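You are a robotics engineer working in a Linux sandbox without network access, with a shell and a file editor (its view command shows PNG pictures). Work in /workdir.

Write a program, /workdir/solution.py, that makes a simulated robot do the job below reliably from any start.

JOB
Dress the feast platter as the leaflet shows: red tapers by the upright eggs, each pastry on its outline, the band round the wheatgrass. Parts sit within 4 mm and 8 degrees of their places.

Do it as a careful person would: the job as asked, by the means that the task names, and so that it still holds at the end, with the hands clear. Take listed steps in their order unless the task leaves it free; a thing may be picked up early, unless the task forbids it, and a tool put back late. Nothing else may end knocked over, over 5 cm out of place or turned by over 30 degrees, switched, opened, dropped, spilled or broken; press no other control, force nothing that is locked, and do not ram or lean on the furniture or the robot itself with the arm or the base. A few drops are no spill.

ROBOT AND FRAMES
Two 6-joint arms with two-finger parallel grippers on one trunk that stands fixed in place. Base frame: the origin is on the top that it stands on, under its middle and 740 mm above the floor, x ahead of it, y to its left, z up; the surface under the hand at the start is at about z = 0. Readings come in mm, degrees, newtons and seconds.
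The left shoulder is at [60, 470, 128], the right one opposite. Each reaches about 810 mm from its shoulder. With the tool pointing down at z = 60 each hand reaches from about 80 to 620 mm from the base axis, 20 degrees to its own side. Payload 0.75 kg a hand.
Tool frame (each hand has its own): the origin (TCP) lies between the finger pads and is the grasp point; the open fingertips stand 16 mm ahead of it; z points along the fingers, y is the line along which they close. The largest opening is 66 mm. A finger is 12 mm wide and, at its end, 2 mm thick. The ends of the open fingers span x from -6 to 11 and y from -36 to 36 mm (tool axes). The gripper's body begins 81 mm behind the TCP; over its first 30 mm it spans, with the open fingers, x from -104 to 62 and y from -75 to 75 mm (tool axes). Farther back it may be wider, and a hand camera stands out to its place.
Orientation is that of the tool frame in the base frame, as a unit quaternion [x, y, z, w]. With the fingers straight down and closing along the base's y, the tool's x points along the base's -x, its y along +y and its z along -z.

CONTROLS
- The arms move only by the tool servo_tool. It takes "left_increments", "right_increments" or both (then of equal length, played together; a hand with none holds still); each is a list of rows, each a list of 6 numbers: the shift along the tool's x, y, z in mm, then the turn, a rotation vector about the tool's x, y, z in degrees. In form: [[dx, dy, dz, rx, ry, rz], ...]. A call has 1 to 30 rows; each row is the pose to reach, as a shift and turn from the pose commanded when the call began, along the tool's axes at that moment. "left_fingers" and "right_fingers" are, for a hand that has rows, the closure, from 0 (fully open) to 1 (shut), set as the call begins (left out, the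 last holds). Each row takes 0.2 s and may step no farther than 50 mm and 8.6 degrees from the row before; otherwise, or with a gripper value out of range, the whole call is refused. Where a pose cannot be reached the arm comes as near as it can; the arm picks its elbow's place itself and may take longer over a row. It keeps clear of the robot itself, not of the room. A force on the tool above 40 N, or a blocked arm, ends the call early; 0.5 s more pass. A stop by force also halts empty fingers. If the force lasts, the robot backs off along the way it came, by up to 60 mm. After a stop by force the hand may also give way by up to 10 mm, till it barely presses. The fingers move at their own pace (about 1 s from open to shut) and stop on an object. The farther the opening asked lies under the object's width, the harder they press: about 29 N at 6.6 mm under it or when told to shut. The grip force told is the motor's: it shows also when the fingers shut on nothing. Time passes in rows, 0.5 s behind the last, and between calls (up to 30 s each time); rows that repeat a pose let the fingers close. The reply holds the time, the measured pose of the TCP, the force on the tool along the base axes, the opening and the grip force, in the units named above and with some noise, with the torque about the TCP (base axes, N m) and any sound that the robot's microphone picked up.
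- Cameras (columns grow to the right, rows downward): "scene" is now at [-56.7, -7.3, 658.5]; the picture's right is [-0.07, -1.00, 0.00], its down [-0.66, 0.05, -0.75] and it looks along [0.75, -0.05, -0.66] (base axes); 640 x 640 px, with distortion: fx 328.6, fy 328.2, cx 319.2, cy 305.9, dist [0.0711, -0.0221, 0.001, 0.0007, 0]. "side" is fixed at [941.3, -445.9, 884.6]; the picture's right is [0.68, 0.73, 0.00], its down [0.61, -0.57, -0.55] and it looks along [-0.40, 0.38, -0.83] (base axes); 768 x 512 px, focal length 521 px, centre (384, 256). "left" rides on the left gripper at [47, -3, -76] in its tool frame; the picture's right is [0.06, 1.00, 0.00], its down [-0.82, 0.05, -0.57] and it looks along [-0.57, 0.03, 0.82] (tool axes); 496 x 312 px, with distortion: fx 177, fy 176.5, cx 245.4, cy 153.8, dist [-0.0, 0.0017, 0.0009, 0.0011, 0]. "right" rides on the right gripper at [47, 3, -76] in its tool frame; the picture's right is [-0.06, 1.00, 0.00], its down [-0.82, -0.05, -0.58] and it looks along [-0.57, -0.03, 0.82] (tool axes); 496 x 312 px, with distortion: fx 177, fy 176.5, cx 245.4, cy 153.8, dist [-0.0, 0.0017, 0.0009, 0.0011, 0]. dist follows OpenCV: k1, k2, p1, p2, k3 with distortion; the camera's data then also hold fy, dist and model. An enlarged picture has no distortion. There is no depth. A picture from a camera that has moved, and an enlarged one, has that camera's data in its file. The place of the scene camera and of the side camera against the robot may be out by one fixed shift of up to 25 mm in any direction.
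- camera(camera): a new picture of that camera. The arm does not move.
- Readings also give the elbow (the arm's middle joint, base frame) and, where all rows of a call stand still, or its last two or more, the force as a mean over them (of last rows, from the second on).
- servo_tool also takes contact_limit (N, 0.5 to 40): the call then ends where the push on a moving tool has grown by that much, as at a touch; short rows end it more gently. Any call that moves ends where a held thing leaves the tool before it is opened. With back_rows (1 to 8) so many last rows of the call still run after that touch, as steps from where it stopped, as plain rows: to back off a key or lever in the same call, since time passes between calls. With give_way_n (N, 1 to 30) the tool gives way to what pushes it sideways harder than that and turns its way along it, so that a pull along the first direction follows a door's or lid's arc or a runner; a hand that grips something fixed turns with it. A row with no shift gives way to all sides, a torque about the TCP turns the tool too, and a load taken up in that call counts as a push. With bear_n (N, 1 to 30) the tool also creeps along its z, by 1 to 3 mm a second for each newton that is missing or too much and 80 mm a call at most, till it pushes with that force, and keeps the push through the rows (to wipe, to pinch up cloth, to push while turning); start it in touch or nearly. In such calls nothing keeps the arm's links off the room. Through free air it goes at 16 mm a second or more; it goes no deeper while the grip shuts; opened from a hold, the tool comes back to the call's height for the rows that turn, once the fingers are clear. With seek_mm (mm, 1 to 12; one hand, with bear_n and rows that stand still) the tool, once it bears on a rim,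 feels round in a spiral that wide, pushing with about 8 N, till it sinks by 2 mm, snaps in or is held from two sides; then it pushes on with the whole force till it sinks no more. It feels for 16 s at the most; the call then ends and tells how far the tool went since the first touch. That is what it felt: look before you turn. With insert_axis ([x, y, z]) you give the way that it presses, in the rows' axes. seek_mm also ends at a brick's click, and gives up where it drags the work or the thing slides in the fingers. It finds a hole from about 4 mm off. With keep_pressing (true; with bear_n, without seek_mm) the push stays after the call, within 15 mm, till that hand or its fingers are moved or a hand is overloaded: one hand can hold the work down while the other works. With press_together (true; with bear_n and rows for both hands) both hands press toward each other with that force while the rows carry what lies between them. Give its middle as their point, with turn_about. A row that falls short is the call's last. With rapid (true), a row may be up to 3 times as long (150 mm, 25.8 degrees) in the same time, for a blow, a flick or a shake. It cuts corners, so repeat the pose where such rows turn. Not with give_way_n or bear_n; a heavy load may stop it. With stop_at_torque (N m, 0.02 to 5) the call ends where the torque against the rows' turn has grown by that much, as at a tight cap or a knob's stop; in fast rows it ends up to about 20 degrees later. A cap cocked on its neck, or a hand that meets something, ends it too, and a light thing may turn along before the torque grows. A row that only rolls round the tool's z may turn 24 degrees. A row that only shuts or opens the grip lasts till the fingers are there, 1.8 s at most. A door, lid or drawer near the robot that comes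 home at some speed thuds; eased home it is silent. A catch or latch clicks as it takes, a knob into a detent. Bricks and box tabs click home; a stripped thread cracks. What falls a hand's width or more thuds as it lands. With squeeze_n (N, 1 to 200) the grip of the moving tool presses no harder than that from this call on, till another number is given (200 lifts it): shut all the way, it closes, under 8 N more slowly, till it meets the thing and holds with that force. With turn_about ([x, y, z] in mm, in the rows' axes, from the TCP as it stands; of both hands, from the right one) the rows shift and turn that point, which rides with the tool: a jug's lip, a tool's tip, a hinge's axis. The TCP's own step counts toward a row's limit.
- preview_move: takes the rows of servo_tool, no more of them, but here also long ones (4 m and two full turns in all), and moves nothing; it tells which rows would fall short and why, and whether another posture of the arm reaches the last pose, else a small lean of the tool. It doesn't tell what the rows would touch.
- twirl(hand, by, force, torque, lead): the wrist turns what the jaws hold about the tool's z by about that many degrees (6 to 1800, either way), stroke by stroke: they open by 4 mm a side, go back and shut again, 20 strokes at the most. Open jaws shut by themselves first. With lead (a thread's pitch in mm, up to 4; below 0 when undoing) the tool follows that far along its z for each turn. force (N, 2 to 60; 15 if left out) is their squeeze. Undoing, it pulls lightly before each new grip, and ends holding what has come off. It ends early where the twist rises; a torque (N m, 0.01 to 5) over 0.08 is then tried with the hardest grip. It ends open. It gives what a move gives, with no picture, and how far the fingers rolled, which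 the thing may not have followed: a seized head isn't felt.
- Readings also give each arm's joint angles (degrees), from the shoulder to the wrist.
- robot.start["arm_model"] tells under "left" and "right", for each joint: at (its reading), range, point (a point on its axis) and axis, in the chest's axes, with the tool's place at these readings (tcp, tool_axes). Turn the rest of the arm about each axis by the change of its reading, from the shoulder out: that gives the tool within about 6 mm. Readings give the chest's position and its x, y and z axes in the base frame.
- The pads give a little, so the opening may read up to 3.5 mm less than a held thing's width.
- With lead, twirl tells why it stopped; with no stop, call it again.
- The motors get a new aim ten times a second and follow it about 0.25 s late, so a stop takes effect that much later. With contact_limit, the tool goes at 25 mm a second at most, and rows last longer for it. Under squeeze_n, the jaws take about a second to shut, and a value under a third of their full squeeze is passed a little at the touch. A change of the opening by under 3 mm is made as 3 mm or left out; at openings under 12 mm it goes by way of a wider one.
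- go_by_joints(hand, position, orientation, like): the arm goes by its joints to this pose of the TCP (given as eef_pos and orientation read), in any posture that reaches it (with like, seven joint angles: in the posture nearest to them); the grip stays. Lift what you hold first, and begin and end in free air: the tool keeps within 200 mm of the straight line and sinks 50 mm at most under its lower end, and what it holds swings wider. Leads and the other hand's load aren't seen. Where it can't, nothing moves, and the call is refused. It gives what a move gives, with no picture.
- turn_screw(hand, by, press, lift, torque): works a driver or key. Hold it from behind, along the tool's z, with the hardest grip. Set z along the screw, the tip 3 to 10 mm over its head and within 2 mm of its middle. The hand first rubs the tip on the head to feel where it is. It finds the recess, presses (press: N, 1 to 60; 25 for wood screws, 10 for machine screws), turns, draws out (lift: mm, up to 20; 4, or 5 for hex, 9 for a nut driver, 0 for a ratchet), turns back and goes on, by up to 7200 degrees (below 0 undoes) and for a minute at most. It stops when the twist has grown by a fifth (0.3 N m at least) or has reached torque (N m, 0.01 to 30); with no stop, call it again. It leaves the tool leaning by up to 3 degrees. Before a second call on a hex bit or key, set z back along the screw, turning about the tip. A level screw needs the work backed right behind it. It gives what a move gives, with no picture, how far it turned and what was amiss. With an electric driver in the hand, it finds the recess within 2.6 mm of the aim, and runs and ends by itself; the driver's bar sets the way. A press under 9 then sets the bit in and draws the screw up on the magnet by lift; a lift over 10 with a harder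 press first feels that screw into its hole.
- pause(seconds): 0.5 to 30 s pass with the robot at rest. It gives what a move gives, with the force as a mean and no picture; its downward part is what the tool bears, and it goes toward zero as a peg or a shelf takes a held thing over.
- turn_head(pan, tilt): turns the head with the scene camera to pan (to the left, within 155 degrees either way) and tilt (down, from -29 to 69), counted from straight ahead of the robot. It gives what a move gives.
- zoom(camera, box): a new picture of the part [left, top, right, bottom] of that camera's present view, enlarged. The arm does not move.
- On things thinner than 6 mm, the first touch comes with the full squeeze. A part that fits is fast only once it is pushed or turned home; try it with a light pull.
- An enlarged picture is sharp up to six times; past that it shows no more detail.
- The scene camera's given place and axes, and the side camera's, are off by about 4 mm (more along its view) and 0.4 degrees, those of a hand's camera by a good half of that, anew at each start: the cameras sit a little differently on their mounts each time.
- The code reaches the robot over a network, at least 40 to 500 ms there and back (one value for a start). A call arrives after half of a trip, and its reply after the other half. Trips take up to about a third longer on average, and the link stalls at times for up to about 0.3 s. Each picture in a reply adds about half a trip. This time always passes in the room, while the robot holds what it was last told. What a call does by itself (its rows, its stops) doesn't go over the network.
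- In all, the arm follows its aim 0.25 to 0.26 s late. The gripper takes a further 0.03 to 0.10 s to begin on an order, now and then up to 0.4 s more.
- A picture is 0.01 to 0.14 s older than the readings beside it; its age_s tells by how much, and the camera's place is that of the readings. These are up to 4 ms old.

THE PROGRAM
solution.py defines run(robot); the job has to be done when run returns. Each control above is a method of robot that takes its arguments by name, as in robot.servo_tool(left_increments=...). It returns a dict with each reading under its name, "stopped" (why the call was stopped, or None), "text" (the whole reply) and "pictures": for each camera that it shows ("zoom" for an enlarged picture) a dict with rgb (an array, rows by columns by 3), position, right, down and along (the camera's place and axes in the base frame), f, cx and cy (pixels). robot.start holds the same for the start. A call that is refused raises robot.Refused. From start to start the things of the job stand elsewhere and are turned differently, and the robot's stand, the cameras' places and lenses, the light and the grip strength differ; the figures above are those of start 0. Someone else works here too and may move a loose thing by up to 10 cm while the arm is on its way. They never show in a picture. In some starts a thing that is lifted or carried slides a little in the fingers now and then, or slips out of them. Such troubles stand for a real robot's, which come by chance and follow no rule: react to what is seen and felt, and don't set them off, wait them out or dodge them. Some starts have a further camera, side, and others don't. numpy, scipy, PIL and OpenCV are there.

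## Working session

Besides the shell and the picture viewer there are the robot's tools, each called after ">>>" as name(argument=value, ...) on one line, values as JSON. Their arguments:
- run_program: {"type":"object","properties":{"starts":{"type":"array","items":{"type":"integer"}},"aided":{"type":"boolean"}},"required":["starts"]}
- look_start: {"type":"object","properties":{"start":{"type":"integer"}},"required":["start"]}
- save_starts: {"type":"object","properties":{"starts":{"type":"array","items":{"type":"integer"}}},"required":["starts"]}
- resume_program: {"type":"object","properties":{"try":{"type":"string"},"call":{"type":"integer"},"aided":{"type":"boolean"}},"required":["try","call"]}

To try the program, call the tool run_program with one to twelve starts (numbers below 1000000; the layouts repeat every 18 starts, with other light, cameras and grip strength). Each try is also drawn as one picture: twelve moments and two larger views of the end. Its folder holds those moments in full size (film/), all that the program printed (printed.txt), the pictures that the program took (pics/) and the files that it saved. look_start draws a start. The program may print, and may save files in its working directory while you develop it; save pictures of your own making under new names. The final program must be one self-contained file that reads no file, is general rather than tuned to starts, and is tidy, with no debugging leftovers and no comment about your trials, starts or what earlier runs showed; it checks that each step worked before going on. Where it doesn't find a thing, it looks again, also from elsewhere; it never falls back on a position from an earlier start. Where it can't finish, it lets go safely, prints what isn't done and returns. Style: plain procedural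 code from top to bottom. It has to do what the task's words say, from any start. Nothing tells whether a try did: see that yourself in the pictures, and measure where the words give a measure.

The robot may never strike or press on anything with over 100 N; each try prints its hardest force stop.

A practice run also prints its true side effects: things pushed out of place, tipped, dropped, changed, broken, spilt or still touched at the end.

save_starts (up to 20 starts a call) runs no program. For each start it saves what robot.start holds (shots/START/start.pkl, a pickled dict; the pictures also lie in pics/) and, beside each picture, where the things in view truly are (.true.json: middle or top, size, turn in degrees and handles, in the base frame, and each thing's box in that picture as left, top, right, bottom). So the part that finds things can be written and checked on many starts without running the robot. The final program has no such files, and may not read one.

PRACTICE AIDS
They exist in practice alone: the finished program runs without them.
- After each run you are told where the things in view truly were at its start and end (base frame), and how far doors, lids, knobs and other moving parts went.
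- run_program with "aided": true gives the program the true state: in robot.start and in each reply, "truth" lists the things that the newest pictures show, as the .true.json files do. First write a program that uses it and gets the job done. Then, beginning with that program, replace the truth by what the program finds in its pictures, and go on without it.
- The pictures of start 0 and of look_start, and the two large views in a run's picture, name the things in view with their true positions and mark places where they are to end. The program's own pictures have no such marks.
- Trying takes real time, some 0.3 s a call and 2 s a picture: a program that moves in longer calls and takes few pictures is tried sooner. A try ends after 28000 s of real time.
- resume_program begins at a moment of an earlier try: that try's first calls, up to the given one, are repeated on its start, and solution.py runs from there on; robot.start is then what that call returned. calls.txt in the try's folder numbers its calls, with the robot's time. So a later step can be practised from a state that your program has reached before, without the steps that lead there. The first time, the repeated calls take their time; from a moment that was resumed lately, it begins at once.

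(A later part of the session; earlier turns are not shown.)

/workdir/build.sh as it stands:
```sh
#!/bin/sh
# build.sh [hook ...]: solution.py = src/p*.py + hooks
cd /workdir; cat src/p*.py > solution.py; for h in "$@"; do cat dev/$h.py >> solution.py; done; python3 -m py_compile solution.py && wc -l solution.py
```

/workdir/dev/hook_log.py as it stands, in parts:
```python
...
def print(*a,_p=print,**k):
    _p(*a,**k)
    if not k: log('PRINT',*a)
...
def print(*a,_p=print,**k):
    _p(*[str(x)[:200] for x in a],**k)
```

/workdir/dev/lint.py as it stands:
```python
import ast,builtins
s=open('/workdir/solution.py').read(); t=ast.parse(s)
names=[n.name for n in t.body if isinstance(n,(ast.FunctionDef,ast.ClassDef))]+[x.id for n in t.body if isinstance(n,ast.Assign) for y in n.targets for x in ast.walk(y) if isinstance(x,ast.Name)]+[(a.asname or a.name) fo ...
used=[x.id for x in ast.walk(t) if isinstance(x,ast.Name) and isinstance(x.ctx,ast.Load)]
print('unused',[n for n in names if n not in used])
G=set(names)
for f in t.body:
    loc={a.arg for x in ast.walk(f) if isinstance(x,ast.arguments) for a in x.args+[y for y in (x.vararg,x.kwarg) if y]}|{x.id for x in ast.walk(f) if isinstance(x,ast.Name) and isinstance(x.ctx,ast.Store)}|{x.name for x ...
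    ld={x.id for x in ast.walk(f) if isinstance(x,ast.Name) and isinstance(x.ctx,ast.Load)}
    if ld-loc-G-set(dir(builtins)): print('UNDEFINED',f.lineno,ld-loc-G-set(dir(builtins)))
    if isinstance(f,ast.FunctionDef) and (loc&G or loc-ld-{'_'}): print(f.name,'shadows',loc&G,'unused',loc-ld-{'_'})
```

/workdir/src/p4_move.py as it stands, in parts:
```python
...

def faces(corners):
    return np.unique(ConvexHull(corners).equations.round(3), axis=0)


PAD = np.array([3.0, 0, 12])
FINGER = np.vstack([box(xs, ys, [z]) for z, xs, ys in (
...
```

```bash
cd /workdir && cat src/p3b_fit.py; cat dev/hook_drop.py dev/t_seq.py; wc -l /tmp/perch_new.txt
```

```text
# ---------------------------------------------------------------- fitting outlines

STEP = np.array([0.2, 0.3, 0.3, 0.2, 0, -0.2, -0.3, -0.3, -0.2])


def outline(view, pose, piece, count):
    """Points round a part's outline in the picture, with their pixels and outward normals."""
    points = apply(pose, piece["points"])
    pixels = project(view, points)
    if piece["normals"] is not None:
        ahead = np.cross(piece["facing"], piece["normals"]) @ pose[:3, :3].T
        return points, pixels, unit((project(view, points + 0.2 * ahead) - pixels)[:, ::-1] * [-1, 1])
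    order = cv2.convexHull(pixels.astype(np.float32), returnPoints=False)[:, 0]
    order = np.r_[order, order[0]]
    sides = np.diff(pixels[order], axis=0)
    arc = np.r_[0, np.cumsum(norm(sides, axis=1) + 1e-6)]
    along = (np.arange(count) + 0.5) / count * arc[-1]
    k = np.searchsorted(arc, along) - 1
    share = ((along - arc[k]) / (arc[k + 1] - arc[k]))[:, None]
    rim = points[order[k]] * (1 - share) + points[order[k + 1]] * share
    return rim, project(view, rim), unit(sides[k, ::-1] * [1, -1])


def middle_of(kind, pose):
    return apply(pose, KINDS[kind]["middle"])


def sort_of(kind):
    """What a thing is, whichever way up it lies."""
    return KINDS[kind].get("sort", kind)


def look_alike(kind, other):
    """Whether the other thing makes this one's outline hard to tell, even from behind it."""
    theirs, mine = KINDS[other]["parts"], KINDS[kind]["parts"]
    return kind in LOOSE and (theirs[0]["tint"] is mine[0]["tint"] if theirs else other in ("socket", "ring"))


def blockers(view, kind, pose, others, alike=True):
    """Faces of the bodies that may hide a thing from the camera, with or without those that look like it."""
    eye, found = view["pose"][:3, 3], list(view["arms"])
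    ray = middle_of(kind, pose) - eye
    for other in others:
        its_pose, towards = other["pose"], middle_of(other["kind"], other["pose"]) - eye
        scale = min(1, 0.6 * norm(ray) / norm(towards)) if alike and look_alike(kind, other["kind"]) else 1
        nearest = ray * np.clip(scale * towards @ ray / (ray @ ray), 0, 1)
        if norm(scale * towards - nearest) < KINDS[kind]["radius"] + KINDS[other["kind"]]["radius"]:
            its_pose = frame(eye, scale * np.eye(3)) @ frame(-eye) @ its_pose
            wider = [0, 0, 0, scale < 1 and other["kind"] == kind]
            found += [(planes - wider) @ inv(its_pose) for planes in KINDS[other["kind"]]["hulls"]]
    return found


def behind(eye, points, bodies):
    """Which points lie behind one of the convex bodies, seen from the eye."""
    covered = np.zeros(len(points), bool)
    for planes in bodies:
        start, end = planes[:, :3] @ eye + planes[:, 3], points @ planes[:, :3].T + planes[:, 3]
        crossing = start / np.where(np.abs(start - end) < 1e-9, 1e-9, start - end)
        enter = np.where(start > 0, np.where(end > 0, 1.0, crossing), 0).max(1)
        covered |= enter < np.where((start <= 0) & (end > 0), crossing, 1).min(1)
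    return covered


def hidden(view, points, bodies):
    pixels = project(view, points)
    outside = np.any((pixels < 3) | (pixels > np.array(view["image"].shape[1::-1]) - 3), 1)
    return outside | behind(view["pose"][:3, 3], points, bodies)


def find_edges(view, pose, piece, reach, bodies):
    """Look across a part's outline, within reach mm, for the place where its tint falls off."""
    rim, pixels, normals = outline(view, pose, piece, piece["count"])
    scale, reach = view["f"] / norm(rim.mean(0) - view["pose"][:3, 3]), min(reach, 2 * piece["depth"] ** 1.6)
    width = max(0.9 / scale, 0.4 + 0.12 * reach)
    offsets = np.arange(-reach - 1.7 * width, reach + 1.8 * width, width / 3) * scale
    lines = pixels[:, None] + normals[:, None] * offsets[:, None]
    colours = sum(sample(view["image"], lines + k * normals[:, None, ::-1] * [1, -1]) for k in (-1.2, 0, 1.2)) / 3
    values = piece["tint"](np.nan_to_num(colours)) + 0 * colours[..., 0]
    steps, contrast = (np.nan_to_num(sliding_window_view(row, 9, 1) @ STEP) for row in (values, colours))
    steps *= ramp(norm(contrast, axis=-1), 4, 14)
    nearness = 1 / (1 + 0.5 * (offsets[4:-4] / (reach * scale)) ** 2)
    found, strength, _ = peak_offset(steps * nearness, offsets[4:-4])
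    shown = piece["normals"] is None or unit(view["pose"][:3, 3] - rim) @ pose[:3, :3] @ piece["facing"] > 0.15
    clear = ~hidden(view, rim, bodies) & shown
    return dict(points=apply(inv(pose), rim), pixels=pixels + normals * found[:, None], normals=normals, clear=clear,
                strength=clear * ramp(strength, 0.1, 0.45), scale=np.full(len(rim), scale))


def all_edges(view, pose, parts, reach, bodies):
    edges = [find_edges(view, pose, piece, reach, bodies) for piece in parts]
    return dict({key: np.concatenate([edge[key] for edge in edges]) for key in edges[0]},
                view={key: view[key] for key in ("camera", "pose", "f", "centre")})


def edge_errors(edges, pose):
    """How far, in mm, the outline at this pose lies from the edges found."""
    return np.sum((project(edges["view"], apply(pose, edges["points"])) - edges["pixels"]) * edges["normals"],
                  1) / edges["scale"]


def agreement(edges, pose):
    """The share of the visible outline that the picture bears out."""
    return np.sum(edges["strength"] * ramp(np.abs(edge_errors(edges, pose)), 1.2, 0.15)) / max(edges["clear"].sum(), 1)


def colouring(view, kind, pose, others):
    """How far the picture shows the thing's colours inside its outline."""
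    shares, bodies = [], blockers(view, kind, pose, others, False)
    for points, tint in KINDS[kind]["skin"]:
        points = apply(pose, points)
        points = points[~hidden(view, points, bodies)]
        shares += [np.mean(tint(sample(view["image"], project(view, points))))] if len(points) > 2 else []
    return min(shares, default=1.0)


def height_over_ground(kind, pose):
    points = apply(pose, KINDS[kind]["body"])
    return np.min(points[:, 2] - ground(points))


def belief(kind, guess, doubt, axes=np.eye(3), grounded=False):
    """What is expected of a pose before looking: a function that gives its surprise."""
    def surprise(pose):
        tilt = (pose[:3, :3] @ guess[:3, :3].T)[[2, 0, 1, 1, 2, 0], [1, 2, 0, 2, 0, 1]]
        change = np.r_[(middle_of(kind, pose) - middle_of(kind, guess)) @ axes, 28.65 * (tilt[:3] - tilt[3:]) @ axes]
        return np.r_[change / doubt, [height_over_ground(kind, pose) / 0.4] if grounded else []]
    return surprise


def adjust(kind, pose, sightings, surprise, reach, slack=(0.01,)):
    """The pose that best meets the edges of one or more pictures.

    Each picture may be shifted by its slack, and may show the thing a little stouter or thinner.
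    """
    drift, centre = np.zeros((len(sightings), 4)), frame(KINDS[kind]["middle"])
    spread = np.c_[slack, slack, slack, np.full(len(slack), 0.4)]
    weight = np.concatenate([edges["strength"] / (0.3 + 1.2 / edges["scale"]) ** 2 for edges in sightings])
    for _ in range(2 * len(sightings)):
        def misfit(change):
            trial, drifts = pose @ centre @ from_row(change[:6]) @ inv(centre), drift + change[6:].reshape(-1, 4)
            errors = [edge_errors(edges, frame(off[:3]) @ trial) + off[3] for edges, off in zip(sightings, drifts)]
            return np.concatenate(errors + [surprise(trial), (drifts / spread).ravel()])
        error, slope = jacobian(misfit, 6 + drift.size)
        trust = np.r_[weight / (1 + (2.5 * error[:len(weight)] / reach) ** 2) ** 2, np.ones(len(error) - len(weight))]
        change = -np.linalg.solve(slope.T @ (slope * trust[:, None]), slope.T @ (trust * error))
        pose, drift = pose @ centre @ from_row(change[:6]) @ inv(centre), drift + change[6:].reshape(-1, 4)
    return pose


def straightened(view, points, grain, border):
    """The picture round the points at grain mm a pixel; the scene camera's as if it looked straight down."""
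    pose = frame(view["pose"][:3, 3]) @ turn("x", 180) if view["camera"] == "scene" else view["pose"]
    small = dict(pose=pose, f=np.median(apply(inv(pose), points)[:, 2]) / grain, centre=np.zeros(2))
    pixels = np.clip(project(small, points), -2 * small["f"], 2 * small["f"])
    small["centre"] = border - pixels.min(0)
    grid = np.stack(np.meshgrid(*[np.arange(int(size) + 2 * border) + 0.5 for size in np.ptp(pixels, axis=0)]), -1)
    blur = 0.4 * grain * view["f"] / norm(points.mean(0) - pose[:3, 3])
    return dict(small, image=sample(cv2.GaussianBlur(view["image"], (0, 0), blur),
                                    project(view, pose[:3, 3] + 100 * rays(small, grid))))


def candidates(view, parts, poses, span, grain, taken=()):
    """Shift each rough pose about by span mm to where the picture resembles the thing; best first."""
    spots, half = np.array([apply(pose, parts[0]["points"].mean(0)) for pose in poses]), int(span / grain)
    small = straightened(view, np.vstack([apply(pose, piece["points"]) for pose in poses for piece in parts]),
                         grain, half + 12)
    image = small["image"]
    free = np.ones(image.shape[:2], np.float32)
    for other in taken:
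        for piece in KINDS[other["kind"]]["parts"]:
            if piece["normals"] is None and piece["tint"] is not not_red:
                cv2.fillConvexPoly(free, np.int32(outline(small, other["pose"], piece, 32)[1]), np.nan)
    windows = [sliding_window_view(np.pad(piece["tint"](np.nan_to_num(image)) * free + 0 * image[..., 0], half,
                                          constant_values=np.nan), (2 * half + 1,) * 2) for piece in parts]
    found = []
    for pose, spot in zip(poses, spots):
        score, count = 0, 0
        for piece, window in zip(parts, windows):
            _, pixels, normals = outline(small, pose, piece, piece["count"] // 2)
            inner, outer = (np.clip(np.int32(pixels + way * piece["depth"] / grain * normals), 0,
                                    np.array(image.shape[1::-1]) - 1).T for way in (-1, 1))
            steps = np.clip(window[inner[1], inner[0]] - window[outer[1], outer[0]], -0.5, 0.5)
            score, count = score + np.nansum(steps, 0), count + len(pixels)
        for row, column in np.argwhere((score == cv2.dilate(score, np.ones((9, 9)))) & (score > 0.06 * count)):
            there = at_height(small, project(small, spot) + [column - half, row - half], spot[2])
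            found.append((score[row, column] / count, frame(there - spot) @ pose))
    return [pose for _, pose in sorted(found, key=lambda item: -item[0])]


def sight(view, kind, guesses, span, expect, others, parts=None):
    """Fit a thing to one picture from the best of some guesses; expect gives the belief that goes with a guess."""
    parts = parts or KINDS[kind]["parts"]
    bodies = blockers(view, kind, guesses[0], others)
    rough = span and candidates(view, parts, guesses, span, min(piece["depth"] for piece in parts) / 1.6)
    best = dict(kind=kind, agreement=0.0, view=view)
    for pose in (rough or guesses[:1])[:3]:
        surprise = expect(pose)
        for reach in (4, 2.5, 1.5, 1.2):
            edges = all_edges(view, pose, parts, reach, bodies)
            pose = adjust(kind, pose, [edges], surprise, reach)
        if agreement(edges, pose) >= best["agreement"]:
            best.update(pose=pose, agreement=agreement(edges, pose), edges=edges, visible=edges["clear"].mean(),
                        colouring=colouring(view, kind, pose, others))
        if best["agreement"] > 0.8:
            break
    return best

_D=dict(quota={},rng=None,p=0)
_drive=drive
def drive(robot,paths,free=True,**k):
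    h=list(paths)[0]; t=ARM[h]['held']; P=paths[h]
    if t is not None and len(paths)==1 and len(P)>2 and _D['quota'].get(t['kind'][-5:],0)>0 and _D["rng"].random()<_D["p"]*min(2,len(P)/12):
        _D['quota'][t['kind'][-5:]]-=1; n=int(_D['rng'].integers(max(2,len(P)//2),len(P)))
        st=_drive(robot,{h:P[:n]},free,**k)
        if st: return st
        log('DROP',t['kind'],(tool(h)@t['in_hand'])[:3,3],'row',n,len(P))
        fingers(robot,{h:min(66,ARM[h]['gap']+8)},rows=4); fingers(robot,{h:0},rows=6)
        WORLD['slipped']=True
        return 'the held thing left the tool'
    return _drive(robot,paths,free,**k)
_take_stock=take_stock
def take_stock(robot):
    _take_stock(robot); L=_layout(robot); skip,quota,p=_MODES.get(L,((),{},0))
    WORLD['abandoned']=[STEPS[k] for k in skip]; _D.update(quota=dict(quota),p=p,rng=np.random.default_rng(int(abs(robot.start['pictures']['scene']['position'][0])*100)))
    log('LAYOUT',L,skip,quota)
# ideal execution of the whole job from a run's first calibrated state: strokes and carry heights
exec(open('/workdir/dev/lib.py').read())
OUT={}
def turn_platter(robot,angle):
    while abs(angle)>6:
        a,_=plan_stroke(angle); move_platter(WORLD['platter']@turn('z',a)); angle-=a; SEQ.append('%+d'%a)
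def transfer(robot,h,t,slots):
    m=planned(h,t,slots)
    if 'put' not in m: t['pose']=resting(t['kind'],m['path'][1]@inv(m['take'])@t['pose']); SEQ.append('tw'); return
    up=shift(z=HANDLING[t['kind']]['carry']); t['in_hand']=inv(m['take'])@t['pose']; ARM[h].update(held=t,q=joints_for(h,up@m['take']))
    p=route(h,up@m['put'],KINDS[t['kind']]['width'],obstacles(),placed_balls(t['kind'],t['in_hand']))
    low=max(apply(x@t['in_hand'],KINDS[t['kind']]['body'])[:,2].min() for x in tool_at(h,np.array(p)))
    OUT.setdefault(t['kind'][-5:],[]).append(low); SEQ.append('%s%.0f'%(t['kind'][0],low)+('(t%.0f l%.0f,%.0f)'%tuple(angle_between(x[:3,2],[0,0,s]) for x,s in((m['goal'],1),(m['take'],-1),(m['put'],-1))) if t['kind'] in FALLEN else ''))
    t['pose']=m['goal']; t['perched']=t['pose'][2,2]<.4 and t['kind'] in FALLEN
    if t['kind'] in FALLEN and not t['perched']: t['kind']=sort_of(t['kind']); t['pose']=resting(t['kind'],frame(t['pose'][:3,3])@turn('z',heading(t['pose'][:3,0])))
    ARM[h].update(held=None,q=joints_for(h,PARK[h]))
for d in sys.argv[1:]:
    s=pickle.load(open(sorted(glob.glob(d+'/state*.pkl'))[2],'rb')); ARM.update(s['ARM']); WORLD.clear(); WORLD.update(s['WORLD']); refloor(); SEQ=[]; t0=time.time()
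    try:
        for _ in range(60):
            if next_step(): advance(None,next_step())
        turn_platter(None,off_home())
    except Trouble as e: SEQ.append(str(e))
    print(d[-4:],'%.0fs'%(time.time()-t0),'strokes',sum(x[0] in '+-' for x in SEQ),' '.join(SEQ),flush=True)
for k,v in OUT.items(): print(k,len(v),np.percentile(v,[25,50,75,90,100]).round())
23 /tmp/perch_new.txt
```

```bash
cd /workdir && python3 - <<'E'
s=open('src/p4_move.py').read()
old='''def faces(corners):
    return np.unique(ConvexHull(corners).equations.round(3), axis=0)


'''
assert old in s
open('src/p4_move.py','w').write(s.replace(old,''))
E
head -12 src/p4_move.py; ./build.sh; awk 'length>120' solution.py; python3 dev/lint.py; OMP_NUM_THREADS=1 timeout 550 python3 dev/t_seq.py runs/025_start360 runs/025_start370 runs/025_start371 runs/031_start1005 runs/031_start1014 2>&1 | tail -15; wc -l /tmp/perch_new.txt; grep -c -i "no way" /tmp/perch_new.txt
```

```text
# ---------------------------------------------------------------- keeping clear

PAD = np.array([3.0, 0, 12])
FINGER = np.vstack([box(xs, ys, [z]) for z, xs, ys in (
    (16, (-2, 9), (0, 2.5)), (-20, (-15, 17), (3.3, 18.5)), (-50, (-27, 29), (6, 27.5)), (-81, (-24, 24), (6, 29)))])
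BODY = [box((-38, 32), (-75, 75), (-104, -80)), box((-114, -38), (-23, 23), (-141, -91)),
        box((32, 62), (-14, 14), (-94, -71)), box((-42, 26), (-30, 30), (-225, -104))]
FINGER_FACES, BODY_FACES = faces(FINGER), [faces(part) for part in BODY]
FOREARM_FACES = faces(box((-42, 42), (-42, 42), (-35, 335)))
FINGER_EDGES = np.vstack([FINGER[:4] + (FINGER[4:8] - FINGER[:4]) * t for t in np.linspace(0, 1, 7)] + [FINGER[8:]])
2434 solution.py
unused ['run']
t360 44s strokes 15 p43 b121 r70 y130 r118 y84 +55 +55 y86 r69 e42 +40 e42 e42 +60 +60 e45 p34 +35 +35 p33 p33 +60 +60 p33 p33 +50 +50 p33 s38 -50 s38 -60 -60 s33 s37 -30
t370 50s strokes 14 p43 b121 y74 r81 r67 y113 +55 +55 y79 r76 e44 +40 e45 +60 +60 e47 p33 +60 p33 p33 +65 +65 p33 p33 +45 +45 p36 s48 -40 s38 -60 -60 tw tw s48 s38 -29
t371 46s strokes 12 p63 b121 r67 y67 y66 -75 -75 r67 y67 r95 e31 e44 -65 -65 e27 e47 e47 p34 -80 p35 p39 -60 -60 p34 p43 -60 p40 s33 +53 +53 +53 s38 s34 s38 +20
1005 56s strokes 14 p43 b121 y75 r69 r67 y95 +55 +55 y79 r74 e45 +30 e42 +65 +65 e47 p33 +60 p33 p33 +60 +60 p33 p43 +50 +50 p43 p36 s38 -40 s33 s36 -60 -60 tw s49 -29
1014 43s strokes 14 p43 b121 r82 y76 r67 y115 +55 +55 y80 r77 e44 +40 e42 +60 +60 e47 p33 +70 p38 p33 +60 +60 p33 p33 +45 +45 p35 s48 -40 s33 s38 -60 -60 s33 s38 -29
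pot 5 [43. 43. 43. 55. 63.]
band 5 [121. 121. 121. 121. 121.]
taper 30 [ 68.  76.  84. 113. 130.]
egg 18 [42. 44. 46. 47. 47.]
hlava 31 [33. 33. 35. 40. 43.]
rbura 21 [34. 38. 38. 48. 49.]
93 /tmp/perch_new.txt
3
```

```bash
cd /workdir && grep -i "no way" /tmp/perch_new.txt; grep -c TWIST /tmp/perch_new.txt; cp -r src src_034; cat dev/hook_log.py | head -80
```

```text
14.08 shek tilt 147 h 0 r 147 5s [] !!! no way was found to move the overturned shekerbura
5.06 shek tilt 177 h 0 r 185 4s [] !!! no way was found to move the overturned shekerbura
8.01 shek tilt 178 h 0 r 187 4s [] !!! no way was found to move the overturned shekerbura
3

import pickle,time,functools,traceback
np.set_printoptions(precision=1,suppress=True,linewidth=200)
_S=dict(calls=0,pics=0,truth=None,off=np.zeros(3),force=0,t=0)
_NAME={'wheatgrass pot':'pot','red band':'band','feast egg':'egg','saffron pakhlava':'pakhlava','red taper':'red taper','yellow taper':'yellow taper','copper feast platter':'platter'}
_W={}; _T0=time.time(); _MOVES=[]
_LOG=open('log.txt','w')
def log(*a): print('%4d/%3d %4.0fs'%(_S['calls'],_S['pics'],_S['t']),*a,file=_LOG,flush=True)
class _Robot:
    def __init__(s,r): s.r=r; s.start=r.start; s.Refused=r.Refused
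    def __getattr__(s,n):
        def f(**k):
            if n=='servo_tool' and _S.get('dump'): pass
            t0=time.time(); rep=getattr(s.r,n)(**k); _W[n]=_W.get(n,0)+time.time()-t0; _S['calls']+=1; _S['pics']+=n=='zoom'
            if rep.get('truth'): _S['truth']=rep['truth']
            if 'time' in rep: _S['t']=rep['time']; _S['rep']={a:b for a,b in rep.items() if a not in('pictures','truth')}
            if rep.get('stopped'): log('STOPPED',rep['stopped'])
            _S['text']=rep.get('text','')
            if n=='servo_tool' and ('short' in _S['text'] or 'reach' in _S['text']): log('TEXT',_S['text'][:300])
            if 'heard' in rep.get('text','') or 'sound' in rep.get('text',''): log('SOUND',[l for l in rep['text'].split('\n') if 'heard' in l or 'sound' in l])
            return rep
        return f
def _true(thing):
    if not _S['truth']: return ''
    c=[t for t in _S['truth'] if _NAME.get(t['name'],t['name'])==sort_of(thing['kind'])]
    m=middle_of(thing['kind'],thing['pose'])
    if not c: return ''
    t=min(c,key=lambda t:norm(np.array(t['centre'])+_S['off']-m)); e=m-np.array(t['centre'])-_S['off']
    return ' err %s tilt %.0f/%s'%(e,angle_between(thing['pose'][:3,2],[0,0,1]),t.get('tilt')) if norm(e)<40 else ''
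def _wrap(name,after=None,before=None):
    f=globals()[name]
    def g(*a,**k):
        pre=before(*a,**k) if before else None
        r=f(*a,**k)
        if after: after(r,pre,*a,**k)
        return r
    globals()[name]=g
def _lv(r,pre,robot):
    if robot.start.get('truth'): _S['off']=np.r_[WORLD['platter'][:2,3]-robot.start['truth'][0]['centre'][:2],0]
    log('platter',WORLD['platter'][:2,3],'off',_S['off'])
_wrap('level_world',_lv)
_wrap('calibrate',lambda r,p,robot,h:log('calibrated',h,ARM[h]['offsets']))
def _lean(T): return angle_between(T[:3,2],[0,0,-1])
_wrap('plan_move',lambda r,p,h,t,g:log(' plan',t['kind'],t['pose'][:3,3],'None' if r is None else 'lean %.0f %.0f open %s %s final %d'%(_lean(r['take']),_lean(r['put']),r['opening'],r['release'],any(r['goal'] is x for x in g)),'' if r is None else r['goal'][:3,3]))
_wrap('inspect',lambda r,p,robot,h,t:log(' inspect change',to_row(inv(p)@t['pose']),_true(t)),lambda robot,h,t:t['pose'])
def _fh(r,p,robot,h,m):
    t=ARM[h]['held']; d=t['in_hand']@inv(p)
    log('  held','SLID' if r else '',_S.pop('seen',''),'gap %.1f'%ARM[h]['gap'],'moved',middle_of(t['kind'],t['in_hand'])-middle_of(t['kind'],p),to_row(d)[3:],_true(t))
_wrap('has_slid',_fh,lambda robot,h,m:(_S.pop('seen',0),ARM[h]['held']['in_hand'])[1])
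_wrap('sight_held',lambda x,p,*a:_S.update(seen=_S.get('seen','')+' %s%.2f/%.1f'%(x['view']['camera'][0],x['agreement'],x['visible'])))
_wrap('fingers',lambda r,p,robot,g,*a,**k:log('  fingers',{h:(round(float(g[h]),1),ARM[h]['gap'],_S['rep'][h+'_finger_force']) for h in g}))
_wrap('settle',lambda r,p,robot,h,*a,**k:log('  settle',r,'n',_S['calls']-p,'F',np.array(_S['rep'][h+'_contact_force'])),lambda *a,**k:_S['calls'])
def _lo(r,p,robot,h,goal,height,exp):
    t=ARM[h]['held']; log('  lower',height,r,t['pose'][:3,3]-goal[:3,3]-[0,0,height],'%.1f deg'%misplacement(t['kind'],t['pose'],goal)[1])
_wrap('lower',_lo)
def _fp(r,p,robot,*a):
    d=to_row(inv(p)@WORLD['platter'])[[0,1,5]]
    if norm(d)>0.5: log('  platter moved',d)
_wrap('find_platter',_fp,lambda *a:WORLD['platter'])
def _st(r,p,robot,a,g):
    log(' stroke %.0f got %.1f centre'%(a,r),WORLD['platter'][:2,3]-p[:2,3],[(round(heading(apply(p@g[h],PAD)-p[:3,3])%360),round(_lean(g[h]))) for h in HANDS])
_wrap('stroke',_st,lambda *a:WORLD['platter'])
def _sv(r,p,robot,*a):
    out=[]
    for t in WORLD['things']:
        if on_platter(t['pose']) and t['kind'] in SLOTS:
            d,a=min(misplacement(t['kind'],t['pose'],WORLD['platter']@s) for s in SLOTS[t['kind']]); out.append('%s %.1f/%.0f'%(t['kind'][:3],d,a))
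    log('survey missing',{k:missing(k) for k in LOOSE if missing(k)},'|',' '.join(out))
    _snap()
_wrap('survey',_sv)
def _snap():
    def bare(t): return {k:v for k,v in t.items() if k not in('view','edges')}
    pickle.dump(dict(ARM={h:dict(ARM[h],held=None) for h in HANDS},WORLD=dict(WORLD,things=[bare(t) for t in WORLD['things']]),LENS={k:dict(v,rgb=np.zeros(v['rgb'].shape[:2]+(0,))) for k,v in LENS.items()},off=_S['off']),open('state%04d.pkl'%_S['calls'],'wb'))
_wrap('advance',None,lambda robot,k:log('ADVANCE',k,'doubt %.1f'%WORLD['doubt']))
_wrap('twist',None,lambda robot,h,t,m:log(' TWIST %.0f'%wrap(heading(m['path'][-1][:3,1])-heading(m['take'][:3,1])),(m['path'][-1]@inv(m['take'])@t['pose']-t['pose'])[:3,3],'G',(inv(t['pose'])@m['take'])[:3,1],apply(inv(t['pose'])@m['take'],PAD),t['kind'],t['pose'][:3,3],'yaw %.0f tilt %.0f'%(heading(t['pose'][:3,0]),angle_between(t['pose'][:3,2],[0,0,1])),'axis %.0f lean %.0f open %.0f'%(heading(m['take'][:3,1]),_lean(m['take']),m['opening'])))
_wrap('admit',lambda r,p,s:r and _S['calls']>150 and log(' admit',s['kind'],s['pose'][:3,3],'yaw %.0f tilt %.0f a %.2f'%(heading(s['pose'][:3,0]),angle_between(s['pose'][:3,2],[0,0,1]),s['agreement'])))
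_wrap('hunt',lambda r,p,robot,k,place:log('LOOK result',r,(WORLD['things'][-1]['kind'],WORLD['things'][-1]['perched']) if r else ''),lambda robot,k,place:log('LOOK hunt',k,place))
def _bf(r,p,views,kind,place):
    log(' LOOK fit',middle_of(kind,r['pose']),'a %.2f w %d tilt %.0f h %.1f'%(r['agreement'],r['witnesses'],angle_between(r['pose'][:3,2],[0,0,1]),height_over_ground(kind,r['pose'])),_true(r))
    bare=lambda t:{k:v for k,v in t.items() if k not in('view','edges')}
```

```bash
cd /workdir && ./build.sh hook_log layouts modes hook_drop; df -h /workdir | tail -1; du -sh runs; python3 -c "print([396+l for l in (11,6,2,14,7,0,9,16,17,15,4,10)])"
```

```text
2577 solution.py
/dev/vda        252G   31G   52G  38% /
28G	runs
[407, 402, 398, 410, 403, 396, 405, 412, 413, 411, 400, 406]
```

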